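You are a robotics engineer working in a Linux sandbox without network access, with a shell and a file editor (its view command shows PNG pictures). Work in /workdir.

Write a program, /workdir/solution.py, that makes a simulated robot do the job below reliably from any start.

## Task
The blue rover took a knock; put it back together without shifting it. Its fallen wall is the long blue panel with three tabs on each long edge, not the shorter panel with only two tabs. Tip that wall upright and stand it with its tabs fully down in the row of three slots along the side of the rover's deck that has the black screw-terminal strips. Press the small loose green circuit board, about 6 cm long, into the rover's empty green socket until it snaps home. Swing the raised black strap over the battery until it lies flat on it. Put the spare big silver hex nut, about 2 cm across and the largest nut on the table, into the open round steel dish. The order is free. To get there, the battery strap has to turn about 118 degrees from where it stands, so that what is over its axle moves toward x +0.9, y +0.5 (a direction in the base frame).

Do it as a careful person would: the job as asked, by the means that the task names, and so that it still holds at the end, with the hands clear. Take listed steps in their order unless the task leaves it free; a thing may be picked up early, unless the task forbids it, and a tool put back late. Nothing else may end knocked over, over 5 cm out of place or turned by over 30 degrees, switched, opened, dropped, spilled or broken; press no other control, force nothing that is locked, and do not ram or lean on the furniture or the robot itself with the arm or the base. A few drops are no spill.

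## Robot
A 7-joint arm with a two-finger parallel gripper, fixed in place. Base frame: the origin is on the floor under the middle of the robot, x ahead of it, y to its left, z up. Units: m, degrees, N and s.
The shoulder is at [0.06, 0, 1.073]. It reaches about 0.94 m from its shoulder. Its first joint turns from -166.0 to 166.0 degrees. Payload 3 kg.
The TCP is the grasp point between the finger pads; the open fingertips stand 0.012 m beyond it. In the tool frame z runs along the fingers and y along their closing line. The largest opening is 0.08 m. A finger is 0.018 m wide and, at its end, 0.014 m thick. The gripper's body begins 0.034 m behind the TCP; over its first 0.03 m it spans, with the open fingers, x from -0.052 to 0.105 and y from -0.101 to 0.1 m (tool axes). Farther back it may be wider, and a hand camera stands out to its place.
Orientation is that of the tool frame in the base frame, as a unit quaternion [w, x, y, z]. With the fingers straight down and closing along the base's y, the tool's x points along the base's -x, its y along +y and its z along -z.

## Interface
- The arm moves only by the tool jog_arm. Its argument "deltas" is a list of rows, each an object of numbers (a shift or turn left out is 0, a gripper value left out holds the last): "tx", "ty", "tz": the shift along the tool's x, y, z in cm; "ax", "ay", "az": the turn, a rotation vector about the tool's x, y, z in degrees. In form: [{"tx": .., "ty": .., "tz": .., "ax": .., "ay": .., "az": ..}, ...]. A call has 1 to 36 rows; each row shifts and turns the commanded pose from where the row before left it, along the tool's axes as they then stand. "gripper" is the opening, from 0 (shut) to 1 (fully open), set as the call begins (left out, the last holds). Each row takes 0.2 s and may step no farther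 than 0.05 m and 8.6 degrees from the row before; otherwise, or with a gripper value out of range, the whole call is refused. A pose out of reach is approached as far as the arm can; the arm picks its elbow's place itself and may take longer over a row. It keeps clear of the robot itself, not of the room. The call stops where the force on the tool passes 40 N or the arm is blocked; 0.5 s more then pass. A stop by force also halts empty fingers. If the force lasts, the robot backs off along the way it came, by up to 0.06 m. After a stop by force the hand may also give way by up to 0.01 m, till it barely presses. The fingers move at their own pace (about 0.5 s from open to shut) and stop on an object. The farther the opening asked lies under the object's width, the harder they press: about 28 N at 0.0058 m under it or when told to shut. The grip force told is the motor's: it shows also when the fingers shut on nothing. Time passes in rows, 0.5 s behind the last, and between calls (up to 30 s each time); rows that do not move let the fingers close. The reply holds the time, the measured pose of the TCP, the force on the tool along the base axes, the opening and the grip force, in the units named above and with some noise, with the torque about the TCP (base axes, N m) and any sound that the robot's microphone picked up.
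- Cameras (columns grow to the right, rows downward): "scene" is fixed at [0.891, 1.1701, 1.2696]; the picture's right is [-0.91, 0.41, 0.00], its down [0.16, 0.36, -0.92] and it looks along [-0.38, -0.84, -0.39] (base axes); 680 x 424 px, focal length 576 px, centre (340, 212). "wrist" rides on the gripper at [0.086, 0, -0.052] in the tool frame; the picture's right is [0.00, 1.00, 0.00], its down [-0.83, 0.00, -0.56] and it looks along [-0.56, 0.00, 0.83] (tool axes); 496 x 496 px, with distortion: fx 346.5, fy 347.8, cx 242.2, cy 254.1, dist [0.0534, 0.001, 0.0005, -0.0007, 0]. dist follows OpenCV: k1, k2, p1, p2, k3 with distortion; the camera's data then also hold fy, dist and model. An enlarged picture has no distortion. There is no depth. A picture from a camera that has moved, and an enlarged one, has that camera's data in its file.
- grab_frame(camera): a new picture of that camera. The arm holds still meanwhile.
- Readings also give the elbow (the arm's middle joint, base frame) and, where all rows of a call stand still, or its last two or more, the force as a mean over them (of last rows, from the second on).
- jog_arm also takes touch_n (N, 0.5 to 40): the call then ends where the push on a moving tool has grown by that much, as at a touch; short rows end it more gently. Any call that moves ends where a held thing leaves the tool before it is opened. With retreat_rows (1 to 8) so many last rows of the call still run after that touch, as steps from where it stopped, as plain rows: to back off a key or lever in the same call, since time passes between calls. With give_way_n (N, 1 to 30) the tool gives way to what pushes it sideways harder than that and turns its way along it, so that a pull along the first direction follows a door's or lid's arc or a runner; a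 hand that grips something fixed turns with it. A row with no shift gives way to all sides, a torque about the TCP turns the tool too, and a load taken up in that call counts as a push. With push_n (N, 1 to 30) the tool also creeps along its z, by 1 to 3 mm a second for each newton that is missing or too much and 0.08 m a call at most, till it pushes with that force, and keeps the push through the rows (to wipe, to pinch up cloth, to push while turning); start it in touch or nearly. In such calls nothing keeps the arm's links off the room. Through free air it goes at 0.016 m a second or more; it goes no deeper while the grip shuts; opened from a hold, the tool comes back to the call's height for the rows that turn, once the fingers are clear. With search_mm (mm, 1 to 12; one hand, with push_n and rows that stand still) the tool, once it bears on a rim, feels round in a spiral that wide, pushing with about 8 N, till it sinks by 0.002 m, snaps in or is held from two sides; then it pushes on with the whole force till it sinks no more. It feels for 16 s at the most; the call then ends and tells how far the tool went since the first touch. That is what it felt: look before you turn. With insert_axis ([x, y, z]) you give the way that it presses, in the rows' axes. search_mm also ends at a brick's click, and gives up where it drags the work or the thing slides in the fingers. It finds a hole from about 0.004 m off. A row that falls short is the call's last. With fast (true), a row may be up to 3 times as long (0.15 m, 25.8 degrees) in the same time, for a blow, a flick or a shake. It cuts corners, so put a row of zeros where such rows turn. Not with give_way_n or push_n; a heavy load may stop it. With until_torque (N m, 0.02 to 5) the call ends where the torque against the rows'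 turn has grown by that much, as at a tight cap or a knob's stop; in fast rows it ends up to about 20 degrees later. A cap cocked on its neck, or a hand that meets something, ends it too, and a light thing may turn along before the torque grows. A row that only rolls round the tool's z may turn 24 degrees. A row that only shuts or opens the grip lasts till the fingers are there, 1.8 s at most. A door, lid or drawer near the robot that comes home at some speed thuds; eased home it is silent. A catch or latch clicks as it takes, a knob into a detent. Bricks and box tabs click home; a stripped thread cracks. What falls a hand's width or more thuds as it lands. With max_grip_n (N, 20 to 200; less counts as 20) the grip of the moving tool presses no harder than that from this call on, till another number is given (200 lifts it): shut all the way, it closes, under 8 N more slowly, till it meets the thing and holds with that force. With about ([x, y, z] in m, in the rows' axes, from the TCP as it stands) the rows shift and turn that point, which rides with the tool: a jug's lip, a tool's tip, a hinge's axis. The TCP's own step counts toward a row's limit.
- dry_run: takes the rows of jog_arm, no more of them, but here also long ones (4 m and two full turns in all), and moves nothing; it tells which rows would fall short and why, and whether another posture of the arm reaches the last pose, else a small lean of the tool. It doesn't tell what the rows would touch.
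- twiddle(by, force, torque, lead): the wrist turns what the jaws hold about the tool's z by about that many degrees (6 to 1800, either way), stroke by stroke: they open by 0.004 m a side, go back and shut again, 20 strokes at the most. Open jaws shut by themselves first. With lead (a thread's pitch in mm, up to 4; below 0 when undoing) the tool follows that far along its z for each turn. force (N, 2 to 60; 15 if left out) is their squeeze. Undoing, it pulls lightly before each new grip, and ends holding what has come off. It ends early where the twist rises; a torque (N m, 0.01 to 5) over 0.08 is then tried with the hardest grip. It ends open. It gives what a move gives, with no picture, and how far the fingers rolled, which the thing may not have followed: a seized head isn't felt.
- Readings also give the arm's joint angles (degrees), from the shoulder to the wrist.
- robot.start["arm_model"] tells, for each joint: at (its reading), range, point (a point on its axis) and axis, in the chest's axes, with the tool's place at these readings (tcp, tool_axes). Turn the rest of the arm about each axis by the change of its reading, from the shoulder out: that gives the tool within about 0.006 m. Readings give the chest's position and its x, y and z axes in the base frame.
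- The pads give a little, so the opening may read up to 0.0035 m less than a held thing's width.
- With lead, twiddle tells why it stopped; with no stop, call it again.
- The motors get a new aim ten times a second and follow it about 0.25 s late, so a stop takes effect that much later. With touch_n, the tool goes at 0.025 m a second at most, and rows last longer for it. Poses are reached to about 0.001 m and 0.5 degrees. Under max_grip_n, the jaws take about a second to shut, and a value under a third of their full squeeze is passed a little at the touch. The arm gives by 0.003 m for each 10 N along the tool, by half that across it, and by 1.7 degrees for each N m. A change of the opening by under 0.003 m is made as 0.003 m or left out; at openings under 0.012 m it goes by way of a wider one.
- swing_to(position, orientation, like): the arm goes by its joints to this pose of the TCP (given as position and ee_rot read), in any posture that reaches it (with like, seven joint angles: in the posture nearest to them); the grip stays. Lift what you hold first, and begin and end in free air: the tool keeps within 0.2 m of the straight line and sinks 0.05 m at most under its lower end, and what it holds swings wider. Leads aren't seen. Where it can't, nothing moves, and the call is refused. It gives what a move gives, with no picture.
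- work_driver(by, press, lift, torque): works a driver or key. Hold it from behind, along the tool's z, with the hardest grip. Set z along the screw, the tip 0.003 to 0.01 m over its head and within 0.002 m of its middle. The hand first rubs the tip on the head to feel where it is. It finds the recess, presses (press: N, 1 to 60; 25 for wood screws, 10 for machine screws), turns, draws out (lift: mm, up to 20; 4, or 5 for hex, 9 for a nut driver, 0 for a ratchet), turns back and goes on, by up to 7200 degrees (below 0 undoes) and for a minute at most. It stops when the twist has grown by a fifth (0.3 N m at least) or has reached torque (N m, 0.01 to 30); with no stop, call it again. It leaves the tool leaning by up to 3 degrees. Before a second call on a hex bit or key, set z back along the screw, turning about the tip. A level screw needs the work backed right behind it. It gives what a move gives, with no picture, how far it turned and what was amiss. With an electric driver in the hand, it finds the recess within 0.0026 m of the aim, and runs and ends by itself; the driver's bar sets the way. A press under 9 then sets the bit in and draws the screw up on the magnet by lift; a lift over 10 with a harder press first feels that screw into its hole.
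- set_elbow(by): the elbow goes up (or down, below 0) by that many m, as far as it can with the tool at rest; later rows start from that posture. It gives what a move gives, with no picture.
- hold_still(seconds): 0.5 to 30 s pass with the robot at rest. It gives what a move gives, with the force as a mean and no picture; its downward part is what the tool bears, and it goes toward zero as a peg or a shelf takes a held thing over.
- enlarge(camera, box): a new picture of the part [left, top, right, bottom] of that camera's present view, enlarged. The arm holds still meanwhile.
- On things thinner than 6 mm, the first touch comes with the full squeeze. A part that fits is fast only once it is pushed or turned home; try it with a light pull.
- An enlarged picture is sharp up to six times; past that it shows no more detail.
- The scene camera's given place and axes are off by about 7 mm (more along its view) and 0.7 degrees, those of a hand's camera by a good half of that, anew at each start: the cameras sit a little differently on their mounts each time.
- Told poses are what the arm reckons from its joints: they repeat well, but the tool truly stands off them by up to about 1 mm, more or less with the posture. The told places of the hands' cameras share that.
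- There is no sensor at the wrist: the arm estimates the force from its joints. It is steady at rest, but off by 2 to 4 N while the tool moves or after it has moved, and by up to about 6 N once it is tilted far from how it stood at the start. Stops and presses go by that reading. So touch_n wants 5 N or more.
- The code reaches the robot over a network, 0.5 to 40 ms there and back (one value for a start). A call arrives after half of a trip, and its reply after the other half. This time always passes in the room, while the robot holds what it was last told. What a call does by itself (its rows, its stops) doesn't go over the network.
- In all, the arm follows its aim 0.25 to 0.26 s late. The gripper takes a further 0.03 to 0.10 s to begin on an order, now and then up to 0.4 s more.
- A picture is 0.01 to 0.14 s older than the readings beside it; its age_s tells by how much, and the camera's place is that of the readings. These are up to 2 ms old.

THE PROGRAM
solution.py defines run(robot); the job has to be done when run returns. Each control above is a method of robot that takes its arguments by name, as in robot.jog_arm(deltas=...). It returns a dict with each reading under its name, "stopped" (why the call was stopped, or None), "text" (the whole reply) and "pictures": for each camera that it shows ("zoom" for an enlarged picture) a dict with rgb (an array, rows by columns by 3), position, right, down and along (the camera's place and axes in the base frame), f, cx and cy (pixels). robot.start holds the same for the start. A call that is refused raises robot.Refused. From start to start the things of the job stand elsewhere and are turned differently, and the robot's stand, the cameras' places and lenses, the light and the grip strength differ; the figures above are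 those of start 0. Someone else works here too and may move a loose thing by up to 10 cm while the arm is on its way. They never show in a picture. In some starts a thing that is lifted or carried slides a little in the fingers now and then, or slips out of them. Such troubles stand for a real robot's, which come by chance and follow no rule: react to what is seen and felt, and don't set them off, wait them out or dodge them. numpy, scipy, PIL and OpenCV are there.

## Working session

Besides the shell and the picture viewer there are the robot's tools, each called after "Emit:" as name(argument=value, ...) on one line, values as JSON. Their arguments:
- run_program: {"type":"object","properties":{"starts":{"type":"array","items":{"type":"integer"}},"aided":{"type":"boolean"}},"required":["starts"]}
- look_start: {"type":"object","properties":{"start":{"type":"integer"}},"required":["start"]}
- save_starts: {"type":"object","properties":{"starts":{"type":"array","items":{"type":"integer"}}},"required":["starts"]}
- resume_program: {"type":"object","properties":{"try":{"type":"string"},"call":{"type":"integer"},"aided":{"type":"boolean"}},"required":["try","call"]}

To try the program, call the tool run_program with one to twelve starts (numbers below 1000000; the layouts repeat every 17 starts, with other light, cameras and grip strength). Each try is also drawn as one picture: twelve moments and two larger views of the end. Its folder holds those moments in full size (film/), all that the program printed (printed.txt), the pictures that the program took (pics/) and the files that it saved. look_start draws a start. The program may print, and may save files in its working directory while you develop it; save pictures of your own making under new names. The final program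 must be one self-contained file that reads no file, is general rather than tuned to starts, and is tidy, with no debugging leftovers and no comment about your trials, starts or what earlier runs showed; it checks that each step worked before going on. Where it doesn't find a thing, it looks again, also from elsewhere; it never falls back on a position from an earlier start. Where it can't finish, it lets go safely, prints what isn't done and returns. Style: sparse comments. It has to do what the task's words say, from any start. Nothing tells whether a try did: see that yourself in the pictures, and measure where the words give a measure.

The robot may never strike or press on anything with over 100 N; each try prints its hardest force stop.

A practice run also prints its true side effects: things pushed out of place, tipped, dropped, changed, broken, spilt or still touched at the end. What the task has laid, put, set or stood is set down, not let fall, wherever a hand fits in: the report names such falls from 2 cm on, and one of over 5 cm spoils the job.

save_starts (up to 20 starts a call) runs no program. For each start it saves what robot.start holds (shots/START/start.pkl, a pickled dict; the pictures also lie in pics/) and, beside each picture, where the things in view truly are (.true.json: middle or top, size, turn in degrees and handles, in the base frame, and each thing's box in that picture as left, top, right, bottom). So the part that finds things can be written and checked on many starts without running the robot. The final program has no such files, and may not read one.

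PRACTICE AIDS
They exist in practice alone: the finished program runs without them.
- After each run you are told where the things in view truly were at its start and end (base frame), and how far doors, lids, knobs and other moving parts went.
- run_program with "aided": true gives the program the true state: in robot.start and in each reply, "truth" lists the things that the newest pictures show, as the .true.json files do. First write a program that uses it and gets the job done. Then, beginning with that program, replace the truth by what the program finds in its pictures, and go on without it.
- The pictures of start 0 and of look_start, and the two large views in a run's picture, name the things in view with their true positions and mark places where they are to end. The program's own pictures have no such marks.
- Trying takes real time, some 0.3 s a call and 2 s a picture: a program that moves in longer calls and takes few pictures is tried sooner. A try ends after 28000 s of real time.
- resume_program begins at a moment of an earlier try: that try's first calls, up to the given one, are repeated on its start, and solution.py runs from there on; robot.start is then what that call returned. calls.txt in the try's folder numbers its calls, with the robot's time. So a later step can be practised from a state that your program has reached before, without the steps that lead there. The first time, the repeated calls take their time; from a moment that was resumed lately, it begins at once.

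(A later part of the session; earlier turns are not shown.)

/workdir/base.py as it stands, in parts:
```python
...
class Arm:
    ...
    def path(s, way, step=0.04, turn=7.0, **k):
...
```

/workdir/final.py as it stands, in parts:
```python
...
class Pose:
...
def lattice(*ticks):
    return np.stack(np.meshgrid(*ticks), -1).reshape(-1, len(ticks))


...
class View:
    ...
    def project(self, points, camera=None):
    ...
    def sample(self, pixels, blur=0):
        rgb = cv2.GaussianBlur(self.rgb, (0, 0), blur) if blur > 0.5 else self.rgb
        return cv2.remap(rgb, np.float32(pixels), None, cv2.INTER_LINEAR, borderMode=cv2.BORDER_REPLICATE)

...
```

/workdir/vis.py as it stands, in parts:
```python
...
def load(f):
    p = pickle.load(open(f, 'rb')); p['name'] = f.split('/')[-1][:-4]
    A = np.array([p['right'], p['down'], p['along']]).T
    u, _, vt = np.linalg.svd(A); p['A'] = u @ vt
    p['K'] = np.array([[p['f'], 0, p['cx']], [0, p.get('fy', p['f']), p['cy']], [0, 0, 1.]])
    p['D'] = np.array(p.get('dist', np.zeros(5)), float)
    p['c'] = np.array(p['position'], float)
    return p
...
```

View /workdir/runs/045_start57/film.png

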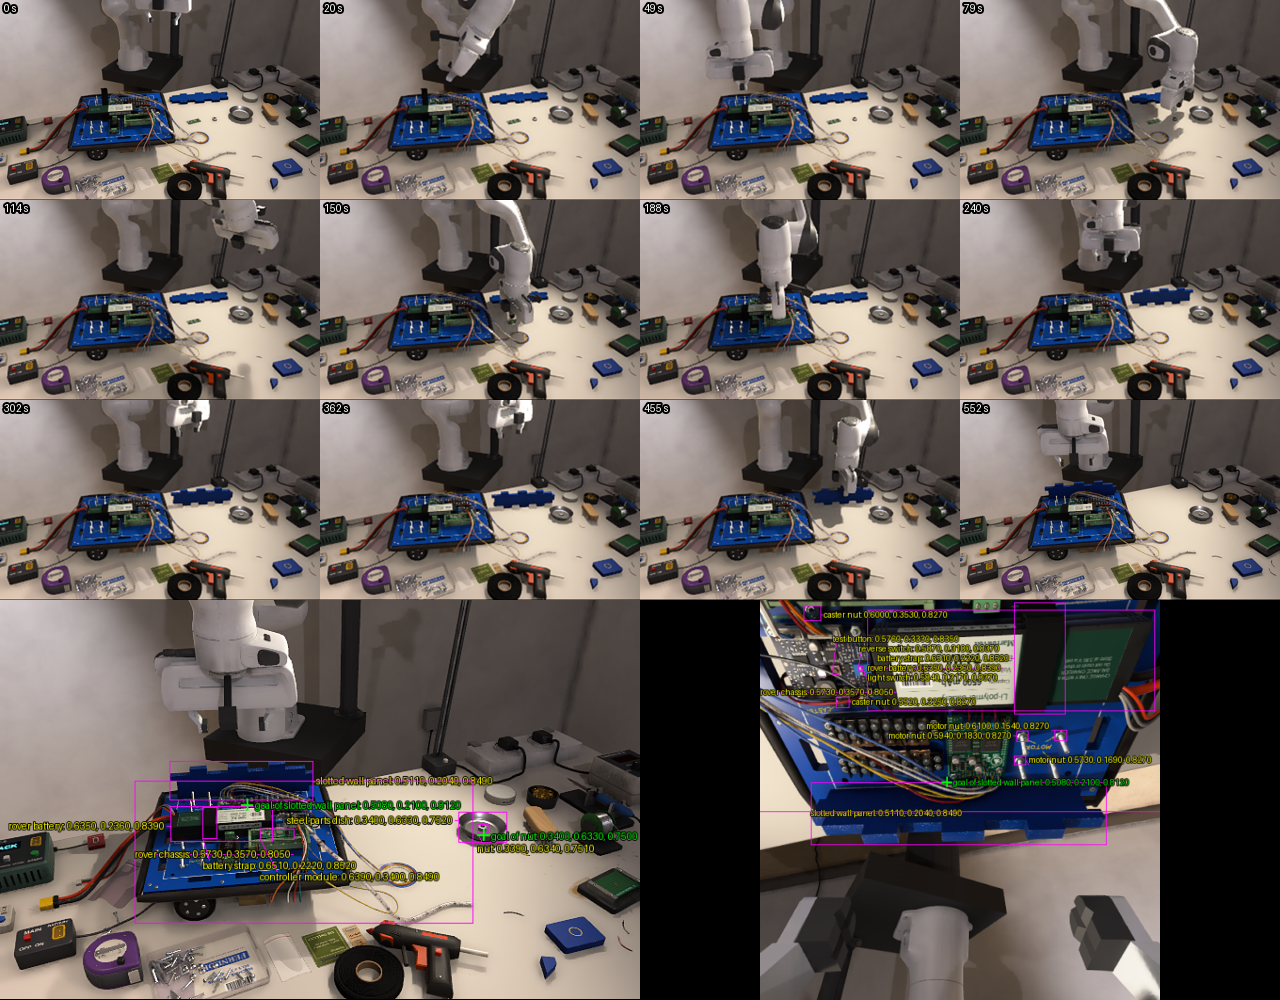

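```bash
cd /workdir && python3 - <<'E'
import re
for s in (57,53,46,49,51,54,47):
    L=[l.split() for l in open(f'runs/045_start{s}/calls.txt')]
    m={'grab_frame':'G','enlarge':'z','jog_arm':'j','hold_still':'','dry_run':'','swing_to':'S'}
    out='';last=-1
    for l in L:
        t=float(l[1])
        if int(t//30)>last: out+=f' [{int(t)}]'; last=int(t//30)
        out+=m.get(l[3],'?')
    print(s,out)
E
ls runs/045_start57/pics/*.png | xargs -n1 basename | tr '\n' ' '; cat dv.py | head -40
```

```text
57  [0]GjjGjGjGjGjGjG [36]jjjjjjjGj [60]GzzjjGzjzjj [90]jzjjjjGzzjGzjGzjz [120]jjjGzjGzjzjzjzzjz [150]jjjjjjjjjjjGzjzjz [180]jzjjjjjjjjjGz [210]jjGjjjjjjjj [243]jGzzjGjjGGjG [271]jGjGjjjjjjSGjG [301]jGjGjGjjGzz [332]jGjjGGjGjjjjjSGjG [362]jGjGjGjGj [390]jjjjjjjjGjGjG [421]jGjGjjGzzjG [454]jjGGjGjGjGjGjjjjj [480]jjjjjjjjjjjjjjjjjjjjjjjjjj [515]jjSGjGjGjjGzz [547]jjGjG
53  [0]GjjGjGjGjGjGjG [33]jjjjjjjGjGzz [60]jGzzjzjjjzjj [90]jjGzzjGzjGzzzjGzzzjGzjz [124]jjjjjjjjjjjjj [151]jGzjzjzjzjjjjjjjjGz [180]jGzjGzjjGjjjj [211]jjSGzjGjjjjj [241]jSGzjGjjjjj [270]jjjjGzjGjjjjj [300]jjjjGzzjGj [330]jGGjGjGjGjGjjjjj [360]jjjjjjjjjjjjjjjjjjj [390]jSGjGjGjGzzjGjG
46  [0]GjjGjGjGjGjGjG [35]jjjjjjjGj [60]GzzjGzzjzjjjz [90]jjjjGzzjGzjGzzzjGzzzjGzjz [126]jjjjjjjjjjGzjz [151]jzjzjjjjjjjjGzjGzjGz [186]jjGjjjjjjjj [210]jjjGzzjGjjj [241]SGjjGjGjGjG [271]jjGzzjGjjGG [307]jGjGjGjGjjjjjj [330]jjjjjjjjSGjGj [360]GjGzzjGjG
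49  [0]GjjGjGjGjGjGjG [33]jjjjjjjGj [60]SGzzjGzzjzjjjGzzjGz [94]jzjjjzjjj [122]jGzzjjGzjjGzzz [150]jGzzzjGzjjzjjj [186]jjjjjjjjGzjzjSz [210]jzjjjjjjjjjjS [240]GzjGzjGzjGjjjjjj [274]jjGzzjGjjGG [303]jGjGjGjGjjjjjjjj [332]jjjjjjGjGjGjGzz [363]jGjG
51  [0]GjjGjGjGjGjGjG [33]jjjjjjjGj [60]SGzzjjGzjzjj [92]jzjjjjGzzjGzjGz [120]jzjjjjjjjjjjGz [150]jzjzjzjjjjjjjjGzjGz [186]jjGjjjjGz [210]jGjjjjjjjjjG [240]zjjGjjjjjj [276]jjGzzjGjjGG [305]jGjGjGjGjjjjjjj [331]jjjjjjjjjjGjGjG [366]jjGzzjjGjG
54  [0]GjjGjGjGjGjGjG [34]jjjjjjjGj [60]SGzzjjGzjzjjjGzz [90]jGzjzjjjzj [120]jjjGzzjGzjGzjz [150]jjjjjjjjjGzjzjzjz [181]jjjjjjjjjjjGzjGzjGz [214]jjGjjjjjj [243]jjGzzjGjjGG [272]jGjGjGjGjjjjjjjjj [300]jjjjjjjjjjjGjGjG [337]jjGzzjjGjG
47  [0]GjjGjGjGjGjGjG [33]jjjjjjjGjGzz [61]jGzzjzjjjzjj [90]jjGzzjjGzj [123]jGzzzjGzzzjGzjjz [151]jjjjjjjjjjjjjGzjz [181]jzjzjjjjjjjj [211]jGzjGzjGjjjjjj [243]jjGzzjGjjGG [273]jGjGjGjGjjjjjjjj [300]jjjjjjjjjjjjjjjjGjG [332]jGjGzzjGjG
000_scene.png 000_wrist.png 001_scene.png 007_wrist.png 012_wrist.png 016_wrist.png 021_wrist.png 026_wrist.png 030_wrist.png 044_wrist.png 049_wrist.png 050_zoom.png 051_zoom.png 057_wrist.png 058_zoom.png 063_zoom.png 070_zoom.png 079_wrist.png 080_zoom.png 081_zoom.png 085_wrist.png 086_zoom.png 091_wrist.png 092_zoom.png 097_zoom.png 104_wrist.png 105_zoom.png 110_wrist.png 111_zoom.png 115_zoom.png 119_zoom.png 124_zoom.png 125_zoom.png 130_zoom.png 150_wrist.png 151_zoom.png 155_zoom.png 160_zoom.png 164_zoom.png 180_wrist.png 181_zoom.png 187_wrist.png 201_wrist.png 202_zoom.png 203_zoom.png 209_wrist.png 213_wrist.png 214_wrist.png 218_wrist.png 221_wrist.png 224_wrist.png 235_wrist.png 239_wrist.png 244_wrist.png 248_wrist.png 252_wrist.png 258_wrist.png 259_zoom.png 260_zoom.png 265_wrist.png 270_wrist.png 271_wrist.png 274_wrist.png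 283_wrist.png 287_wrist.png 292_wrist.png 296_wrist.png 300_wrist.png 305_wrist.png 318_wrist.png 322_wrist.png 326_wrist.png 330_wrist.png 334_wrist.png 340_wrist.png 341_zoom.png 342_zoom.png 347_wrist.png 352_wrist.png 353_wrist.png 356_wrist.png 359_wrist.png 362_wrist.png 365_wrist.png 410_wrist.png 414_wrist.png 418_wrist.png 424_wrist.png 425_zoom.png 426_zoom.png 431_wrist.png 435_wrist.png import sys, glob, pickle, numpy as np, cv2, time
exec(''.join(open(f).read() for f in sorted(glob.glob('/workdir/src/*.py'))))
np.set_printoptions(precision=2, suppress=True, linewidth=170)
def draw(view, shape, pose, im=None, k=2, reach=1.2):
    if im is None: im = cv2.resize((255*(view.rgb/255)**0.75).astype(np.uint8)[..., ::-1], None, fx=k, fy=k, interpolation=cv2.INTER_CUBIC)
    m = view.match(shape, pose, reach)
    if len(m):
        e = misses(view, m, pose)
        for p, q, ok, s in zip(view.project(pose(m[:, :3])), e, m[:, 8], m[:, 7]):
            cv2.circle(im, tuple(np.int32(((p + 0.5) * k - 0.5) * 16)), 16, (0, 255, 0) if ok and abs(q) < max(1, 0.6 * s) else (0, 0, 255), -1, cv2.LINE_AA, 4)
    return im
def sheet(ims, cols, f='v/m.png'):
    ims = list(ims); h = max(i.shape[0] for i in ims); w = max(i.shape[1] for i in ims)
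    ims = [np.pad(i, ((0, h - i.shape[0]), (0, w - i.shape[1]), (0, 0))) for i in ims]
    while len(ims) % cols: ims.append(np.zeros_like(ims[0]))
    cv2.imwrite(f, np.vstack([np.hstack(ims[i:i + cols]) for i in range(0, len(ims), cols)]))
def oldview(f, mount=None, gap=80):
    p = pickle.load(open(f, 'rb')); tool = Pose(p['tcp'] * 1000, p['R'])
    v = View(p, told_place(p) if mount is None else tool @ mount, gap); v.tool = tool; v.name = f.split('/')[-1][:-4]
    return v

def calview(p, gap=80):
    q = dict(p, f=p['K'][0,0], fy=p['K'][1,1], cx=p['K'][0,2]+.5, cy=p['K'][1,2]+.5)
    v = View(q, Pose(p['c']*1000, p['A']), gap); v.name = p['name']; return v
def seg_fit(views, poses, a, b, kind, reach=2.5, free_z=False):
    """refine a level segment: returns new ends"""
    a, b = np.array(a, float), np.array(b, float); t = (b - a) / np.linalg.norm(b - a); n = np.cross(UP, t)
    for rc in (reach, reach / 2, 0.8):
        rows = []
        for v, pose in zip(views, poses):
            def shape(eye):
                e = segment(a, b, kind if kind != 'slot' else BLUE, 1)
                if kind == 'slot' and np.cross(t, UP) @ (eye - a) > 0: e[:, 6] = LIGHT
                return e
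            m = v.match(shape, pose, rc); m = m[m[:, 8] > 0]
            if not len(m): continue
            e0 = misses(v, m, pose); e1 = misses(v, m, pose.nudged(*n * .1)); e2 = misses(v, m, pose.nudged(z=.1))
            s = (m[:, :3] - (a + b) / 2) @ t / np.linalg.norm(b - a) * 2
            rows.append(np.c_[e0, (e1 - e0) * 10, (e1 - e0) * 10 * s, (e2 - e0) * 10] / np.maximum(1, m[:, 7:8] * .3))
        R = np.vstack(rows); x = np.zeros(3)
```

```bash
cd /workdir && python3 - <<'E'
import cv2, numpy as np
def sheet(run, names, cols, f, size=320):
    ims=[]
    for r,n in names:
        im=cv2.imread(f'runs/045_start{r}/pics/{n}.png'); im=cv2.resize(im,(size,size),interpolation=cv2.INTER_AREA)
        cv2.putText(im,f'{r}:{n}',(3,14),0,0.45,(0,255,255),1); ims.append(im)
    while len(ims)%cols: ims.append(np.zeros_like(ims[0]))
    cv2.imwrite(f,np.vstack([np.hstack(ims[i:i+cols]) for i in range(0,len(ims),cols)]))
sheet(45,[(57,f'{n}_wrist') for n in (213,218,221,224,270,274,283,305,352,356,362,365)],4,'v/m.png')
E
ls runs/045_start53/pics/*.png | xargs -n1 basename | tr '\n' ' '; echo;  ls runs/045_start46/pics/*.png | xargs -n1 basename | tr '\n' ' '
```

```text
000_scene.png 000_wrist.png 001_scene.png 007_wrist.png 011_wrist.png 016_wrist.png 021_wrist.png 025_wrist.png 030_wrist.png 045_wrist.png 050_wrist.png 051_zoom.png 052_zoom.png 056_wrist.png 057_zoom.png 058_zoom.png 063_zoom.png 071_zoom.png 080_wrist.png 081_zoom.png 082_zoom.png 087_wrist.png 088_zoom.png 092_wrist.png 093_zoom.png 094_zoom.png 095_zoom.png 100_wrist.png 101_zoom.png 102_zoom.png 103_zoom.png 107_wrist.png 108_zoom.png 114_zoom.png 141_wrist.png 142_zoom.png 146_zoom.png 151_zoom.png 155_zoom.png 170_wrist.png 171_zoom.png 175_wrist.png 176_zoom.png 180_wrist.png 181_zoom.png 187_wrist.png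 199_wrist.png 200_zoom.png 204_wrist.png 216_wrist.png 217_zoom.png 221_wrist.png 235_wrist.png 236_zoom.png 240_wrist.png 254_wrist.png 255_zoom.png 256_zoom.png 261_wrist.png 266_wrist.png 267_wrist.png 270_wrist.png 273_wrist.png 276_wrist.png 280_wrist.png 317_wrist.png 321_wrist.png 325_wrist.png 329_wrist.png 330_zoom.png 331_zoom.png 336_wrist.png 340_wrist.png 
000_scene.png 000_wrist.png 001_scene.png 007_wrist.png 012_wrist.png 017_wrist.png 022_wrist.png 026_wrist.png 031_wrist.png 045_wrist.png 050_wrist.png 051_zoom.png 052_zoom.png 056_wrist.png 057_zoom.png 058_zoom.png 063_zoom.png 071_zoom.png 080_wrist.png 081_zoom.png 082_zoom.png 087_wrist.png 088_zoom.png 092_wrist.png 093_zoom.png 094_zoom.png 095_zoom.png 100_wrist.png 101_zoom.png 102_zoom.png 103_zoom.png 107_wrist.png 108_zoom.png 114_zoom.png 132_wrist.png 133_zoom.png 137_zoom.png 142_zoom.png 146_zoom.png 160_wrist.png 161_zoom.png 165_wrist.png 166_zoom.png 170_wrist.png 171_zoom.png 177_wrist.png 194_wrist.png 195_zoom.png 196_zoom.png 201_wrist.png 209_wrist.png 215_wrist.png 219_wrist.png 223_wrist.png 228_wrist.png 234_wrist.png 235_zoom.png 236_zoom.png 241_wrist.png 246_wrist.png 247_wrist.png 250_wrist.png 253_wrist.png 257_wrist.png 260_wrist.png 286_wrist.png 290_wrist.png 294_wrist.png 298_wrist.png 299_zoom.png 300_zoom.png 305_wrist.png 309_wrist.png 
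```

View /workdir/v/m.png

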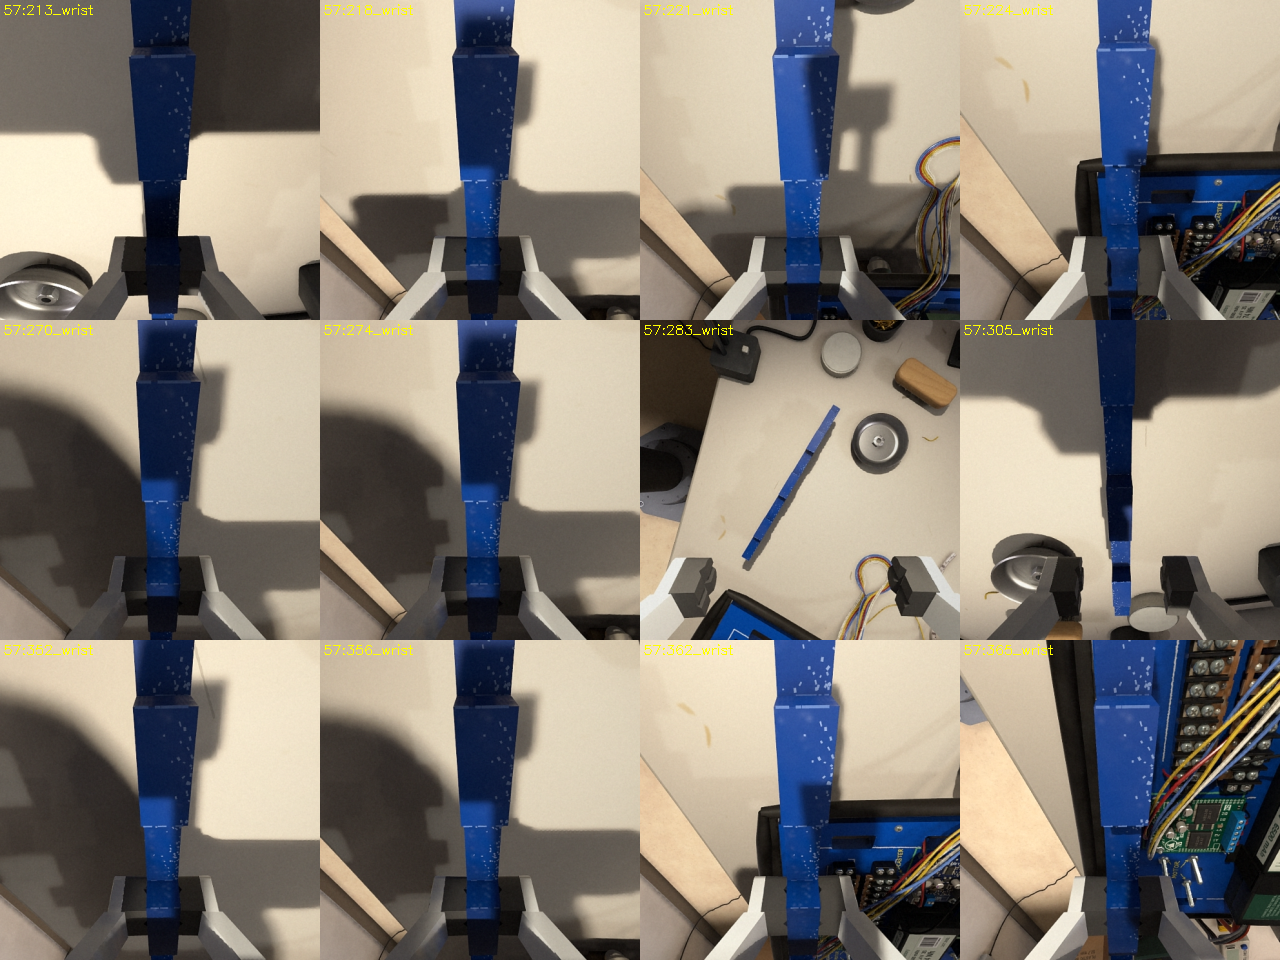

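```bash
cd /workdir && cat > chk.py <<'E'
import json, sys, cv2, numpy as np
from final import *
def pat(r,n):
    j=json.load(open(f'runs/{r}/pics/{n}_wrist.json')); j['rgb']=cv2.imread(f'runs/{r}/pics/{n}_wrist.png')[...,::-1]
    mount=Pose((86,0,-52),Rotation.from_matrix(np.array([[0,1,0],[-0.83,0,-0.56],[-0.56,0,0.83]]).T).as_matrix())
    view=View(j,mount)
    xs, ys = np.arange(0, 80, 0.25), np.arange(-4.5, 4.6, 0.25)
    red = view.sample(view.project(lattice(xs, ys, [0])).reshape(len(ys), len(xs), 2))[..., 0]
    fine, coarse = (cv2.GaussianBlur(np.log(red + 10), (0, 0), blur) for blur in (1, 4))
    return np.tanh(10 * (fine - coarse))
def cmp(r,a,bs):
    p=pat(r,a)
    for b in bs:
        m=cv2.matchTemplate(pat(r,b),p[4:-4,40:-40],cv2.TM_CCOEFF_NORMED).max(0)
        print(r,a,b,'shift mm',(m.argmax()-40)/4,'score',round(float(m.max()),2),'at zero',round(float(m[38:43].max()),2))
if __name__=='__main__':
    cmp('045_start57',213,(218,221,224)); cmp('045_start57',270,(271,274)); cmp('045_start57',352,(356,359,362,365))
E
python3 chk.py; grep -n "" runs/045_start57/calls.txt | sed -n 222,245p
```

```text
045_start57 213 218 shift mm 0.0 score 0.5 at zero 0.5
045_start57 213 221 shift mm 0.0 score 0.49 at zero 0.49
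045_start57 213 224 shift mm -7.75 score 0.17 at zero 0.06
045_start57 270 271 shift mm 0.0 score 0.88 at zero 0.88
045_start57 270 274 shift mm 0.0 score 0.85 at zero 0.85
045_start57 352 356 shift mm 0.0 score 0.82 at zero 0.82
045_start57 352 359 shift mm 0.0 score 0.65 at zero 0.65
045_start57 352 362 shift mm 0.0 score 0.63 at zero 0.63
045_start57 352 365 shift mm 0.0 score 0.71 at zero 0.71
222:222 311.4 s grab_frame
223:223 316.9 s dry_run
224:224 324.6 s jog_arm
225:225 326.5 s jog_arm
226:226 327.5 s hold_still
227:227 327.5 s grab_frame
228:228 327.5 s enlarge
229:229 327.6 s enlarge
230:230 327.6 s dry_run
231:231 327.6 s dry_run
232:232 332.8 s jog_arm
233:233 333.8 s hold_still
234:234 333.8 s grab_frame
235:235 339.9 s jog_arm
236:236 340.8 s jog_arm
237:237 341.9 s hold_still
238:238 341.9 s grab_frame
239:239 341.9 s grab_frame
240:240 343.0 s jog_arm
241:241 344.0 s hold_still
242:242 344.1 s grab_frame
243:243 345.2 s jog_arm
244:244 345.9 s jog_arm
245:245 347.1 s jog_arm
```

```bash
cd /workdir && cat > sh.py <<'E'
import cv2, numpy as np, glob
def sheet(run, names, cols, f='v/m.png', size=256):
    ims=[]
    for r,n in names:
        im=cv2.imread(glob.glob(f'runs/{run:03d}_start{r}/pics/{n:03d}_*.png')[0]); im=cv2.resize(im,(size,size),interpolation=cv2.INTER_AREA)
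        cv2.putText(im,f'{r}:{n}',(3,14),0,0.5,(0,0,255),2); ims.append(im)
    while len(ims)%cols: ims.append(np.zeros_like(ims[0]))
    cv2.imwrite(f,np.vstack([np.hstack(ims[i:i+cols]) for i in range(0,len(ims),cols)]))
E
python3 - <<'E'
import sys; sys.path.insert(0,'/workdir')
from sh import *
sheet(45,[(53,n) for n in (180,187,199,204,216,221,235,240,254,261)]+[(46,n) for n in (170,177,194,201,209,215,219,223,228,241)],5)
E
sed -n 160,222p runs/045_start53/calls.txt | tr '\n' ';'; echo; sed -n 168,186p runs/045_start46/calls.txt | tr '\n' ';'; echo; for s in 49 51 54; do ls runs/045_start$s/pics/*.png | xargs -n1 basename | sed 's/_wrist.png/w/; s/_zoom.png/z/' | tr '\n' ' '; echo; done
```

```text
160 194.7 s jog_arm;161 195.7 s hold_still;162 195.7 s grab_frame;163 203.5 s jog_arm;164 204.9 s jog_arm;165 208.1 s jog_arm;166 209.5 s jog_arm;167 211.0 s jog_arm;168 211.0 s dry_run;169 214.7 s jog_arm;170 218.9 s swing_to;171 219.9 s hold_still;172 219.9 s grab_frame;173 220.0 s enlarge;174 220.1 s dry_run;175 223.2 s jog_arm;176 224.2 s hold_still;177 224.2 s grab_frame;178 231.9 s jog_arm;179 233.4 s jog_arm;180 235.5 s jog_arm;181 236.4 s jog_arm;182 237.9 s jog_arm;183 237.9 s dry_run;184 241.0 s jog_arm;185 245.2 s swing_to;186 246.2 s hold_still;187 246.2 s grab_frame;188 246.2 s enlarge;189 246.3 s dry_run;190 252.4 s jog_arm;191 253.4 s hold_still;192 253.4 s grab_frame;193 259.8 s jog_arm;194 261.2 s jog_arm;195 262.1 s jog_arm;196 263.4 s jog_arm;197 265.1 s jog_arm;198 270.0 s jog_arm;199 270.9 s jog_arm;200 272.9 s jog_arm;201 272.9 s dry_run;202 279.0 s jog_arm;203 280.0 s hold_still;204 280.0 s grab_frame;205 280.1 s enlarge;206 280.1 s dry_run;207 283.3 s jog_arm;208 284.3 s hold_still;209 284.3 s grab_frame;210 292.1 s jog_arm;211 293.3 s jog_arm;212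 294.2 s jog_arm;213 297.9 s jog_arm;214 299.4 s jog_arm;215 300.3 s jog_arm;216 302.2 s jog_arm;217 302.2 s dry_run;218 309.9 s jog_arm;219 313.4 s jog_arm;220 314.4 s hold_still;221 314.4 s grab_frame;222 314.4 s enlarge;
168 222.6 s enlarge;169 222.7 s enlarge;170 222.7 s dry_run;171 222.7 s dry_run;172 230.6 s jog_arm;173 231.6 s hold_still;174 231.6 s grab_frame;175 232.5 s jog_arm;176 234.1 s jog_arm;177 234.1 s dry_run;178 239.8 s jog_arm;179 241.9 s swing_to;180 242.9 s hold_still;181 242.9 s grab_frame;182 243.0 s dry_run;183 250.7 s jog_arm;184 252.2 s jog_arm;185 253.2 s hold_still;186 253.3 s grab_frame;
000_scene.png 000w 001_scene.png 007w 011w 016w 021w 025w 030w 045w 051w 052z 053z 058w 059z 060z 065z 073w 074z 075z 079w 080z 085z 093z 103w 104z 105z 111w 112z 119w 120z 121z 122z 126w 127z 129z 130z 134w 135z 142z 162w 163z 167z 172z 177z 196w 197z 201w 202z 206w 207z 212w 225w 226z 227z 232w 237w 238w 241w 244w 248w 251w 276w 280w 284w 288w 289z 290z 295w 299w 
000_scene.png 000w 001_scene.png 007w 011w 016w 021w 025w 030w 045w 051w 052z 053z 059w 060z 065z 073z 082w 083z 084z 088w 089z 094w 095z 100z 118w 119z 123z 128z 132z 146w 147z 151w 152z 158w 166w 167z 172w 186w 187z 192w 205w 206z 207z 212w 217w 218w 221w 224w 228w 231w 259w 263w 267w 273w 274z 275z 280w 284w 
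000_scene.png 000w 001_scene.png 007w 011w 016w 021w 025w 030w 044w 051w 052z 053z 059w 060z 065z 072w 073z 074z 078w 079z 084z 092z 101w 102z 103z 107w 108z 113w 114z 119z 135w 136z 140z 144z 149z 169w 170z 174w 175z 179w 180z 186w 199w 200z 201z 207w 211w 212w 216w 219w 222w 225w 257w 261w 265w 271w 272z 273z 278w 282w 
```

View /workdir/v/m.png

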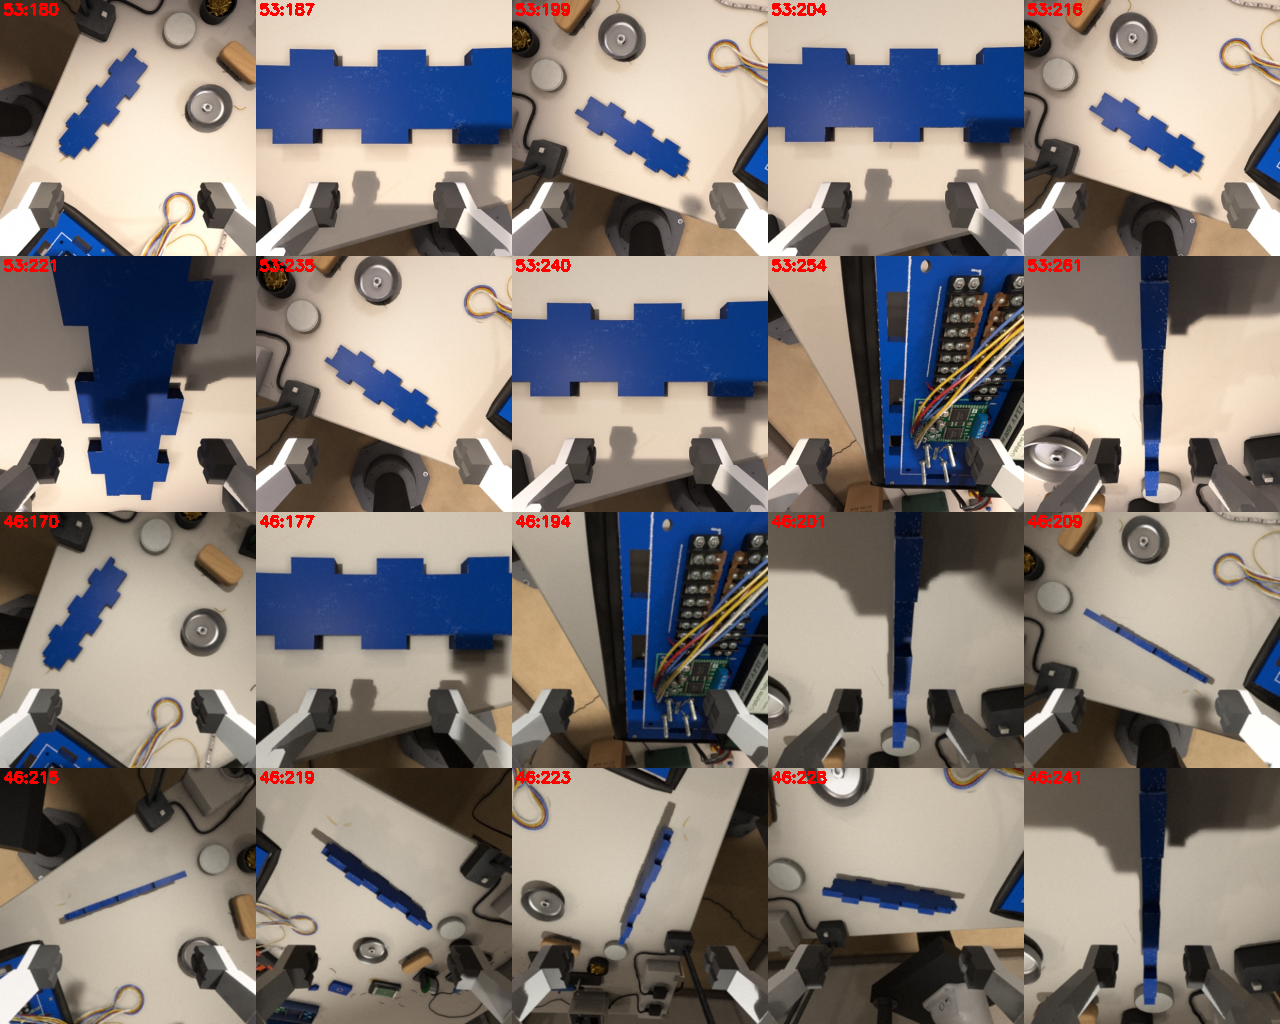

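```bash
cd /workdir && python3 - <<'E'
import sys; sys.path.insert(0,'/workdir')
from sh import *
sheet(45,[(49,n) for n in (58,65,73,78+1,85)]+[(54,n) for n in (59,65,72,78,84)]+[(51,n) for n in (151,158,166,172,186)],5)
E
sed -n 50,72p runs/045_start49/calls.txt | tr '\n' ';'; echo; sed -n 50,72p runs/045_start54/calls.txt | tr '\n' ';'; echo;  sed -n 130,150p runs/045_start51/calls.txt | tr '\n' ';'
```

```text
50 64.9 s enlarge;51 65.0 s dry_run;52 72.7 s jog_arm;53 73.7 s hold_still;54 73.7 s enlarge;55 74.5 s jog_arm;56 76.0 s jog_arm;57 76.0 s dry_run;58 76.0 s dry_run;59 82.9 s jog_arm;60 84.0 s hold_still;61 84.0 s grab_frame;62 84.0 s enlarge;63 84.1 s enlarge;64 84.3 s dry_run;65 86.0 s jog_arm;66 87.0 s hold_still;67 87.0 s grab_frame;68 87.2 s enlarge;69 87.3 s dry_run;70 94.8 s jog_arm;71 95.8 s hold_still;72 95.9 s enlarge;
50 73.5 s enlarge;51 73.6 s dry_run;52 79.6 s jog_arm;53 80.6 s hold_still;54 80.6 s enlarge;55 81.6 s jog_arm;56 83.1 s jog_arm;57 83.2 s dry_run;58 88.5 s jog_arm;59 89.5 s hold_still;60 89.6 s grab_frame;61 89.7 s enlarge;62 89.7 s enlarge;63 90.0 s dry_run;64 91.7 s jog_arm;65 92.7 s hold_still;66 92.8 s grab_frame;67 93.0 s enlarge;68 93.1 s dry_run;69 99.6 s jog_arm;70 100.7 s hold_still;71 100.7 s enlarge;72 107.8 s jog_arm;
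130 178.6 s enlarge;131 178.7 s dry_run;132 186.6 s jog_arm;133 189.1 s jog_arm;134 190.1 s hold_still;135 190.2 s grab_frame;136 191.1 s jog_arm;137 192.4 s jog_arm;138 192.4 s dry_run;139 200.2 s jog_arm;140 202.3 s jog_arm;141 203.3 s hold_still;142 203.3 s grab_frame;143 203.4 s enlarge;144 203.5 s dry_run;145 210.7 s jog_arm;146 211.7 s hold_still;147 211.7 s grab_frame;148 217.8 s jog_arm;149 219.3 s jog_arm;150 220.2 s jog_arm;
```

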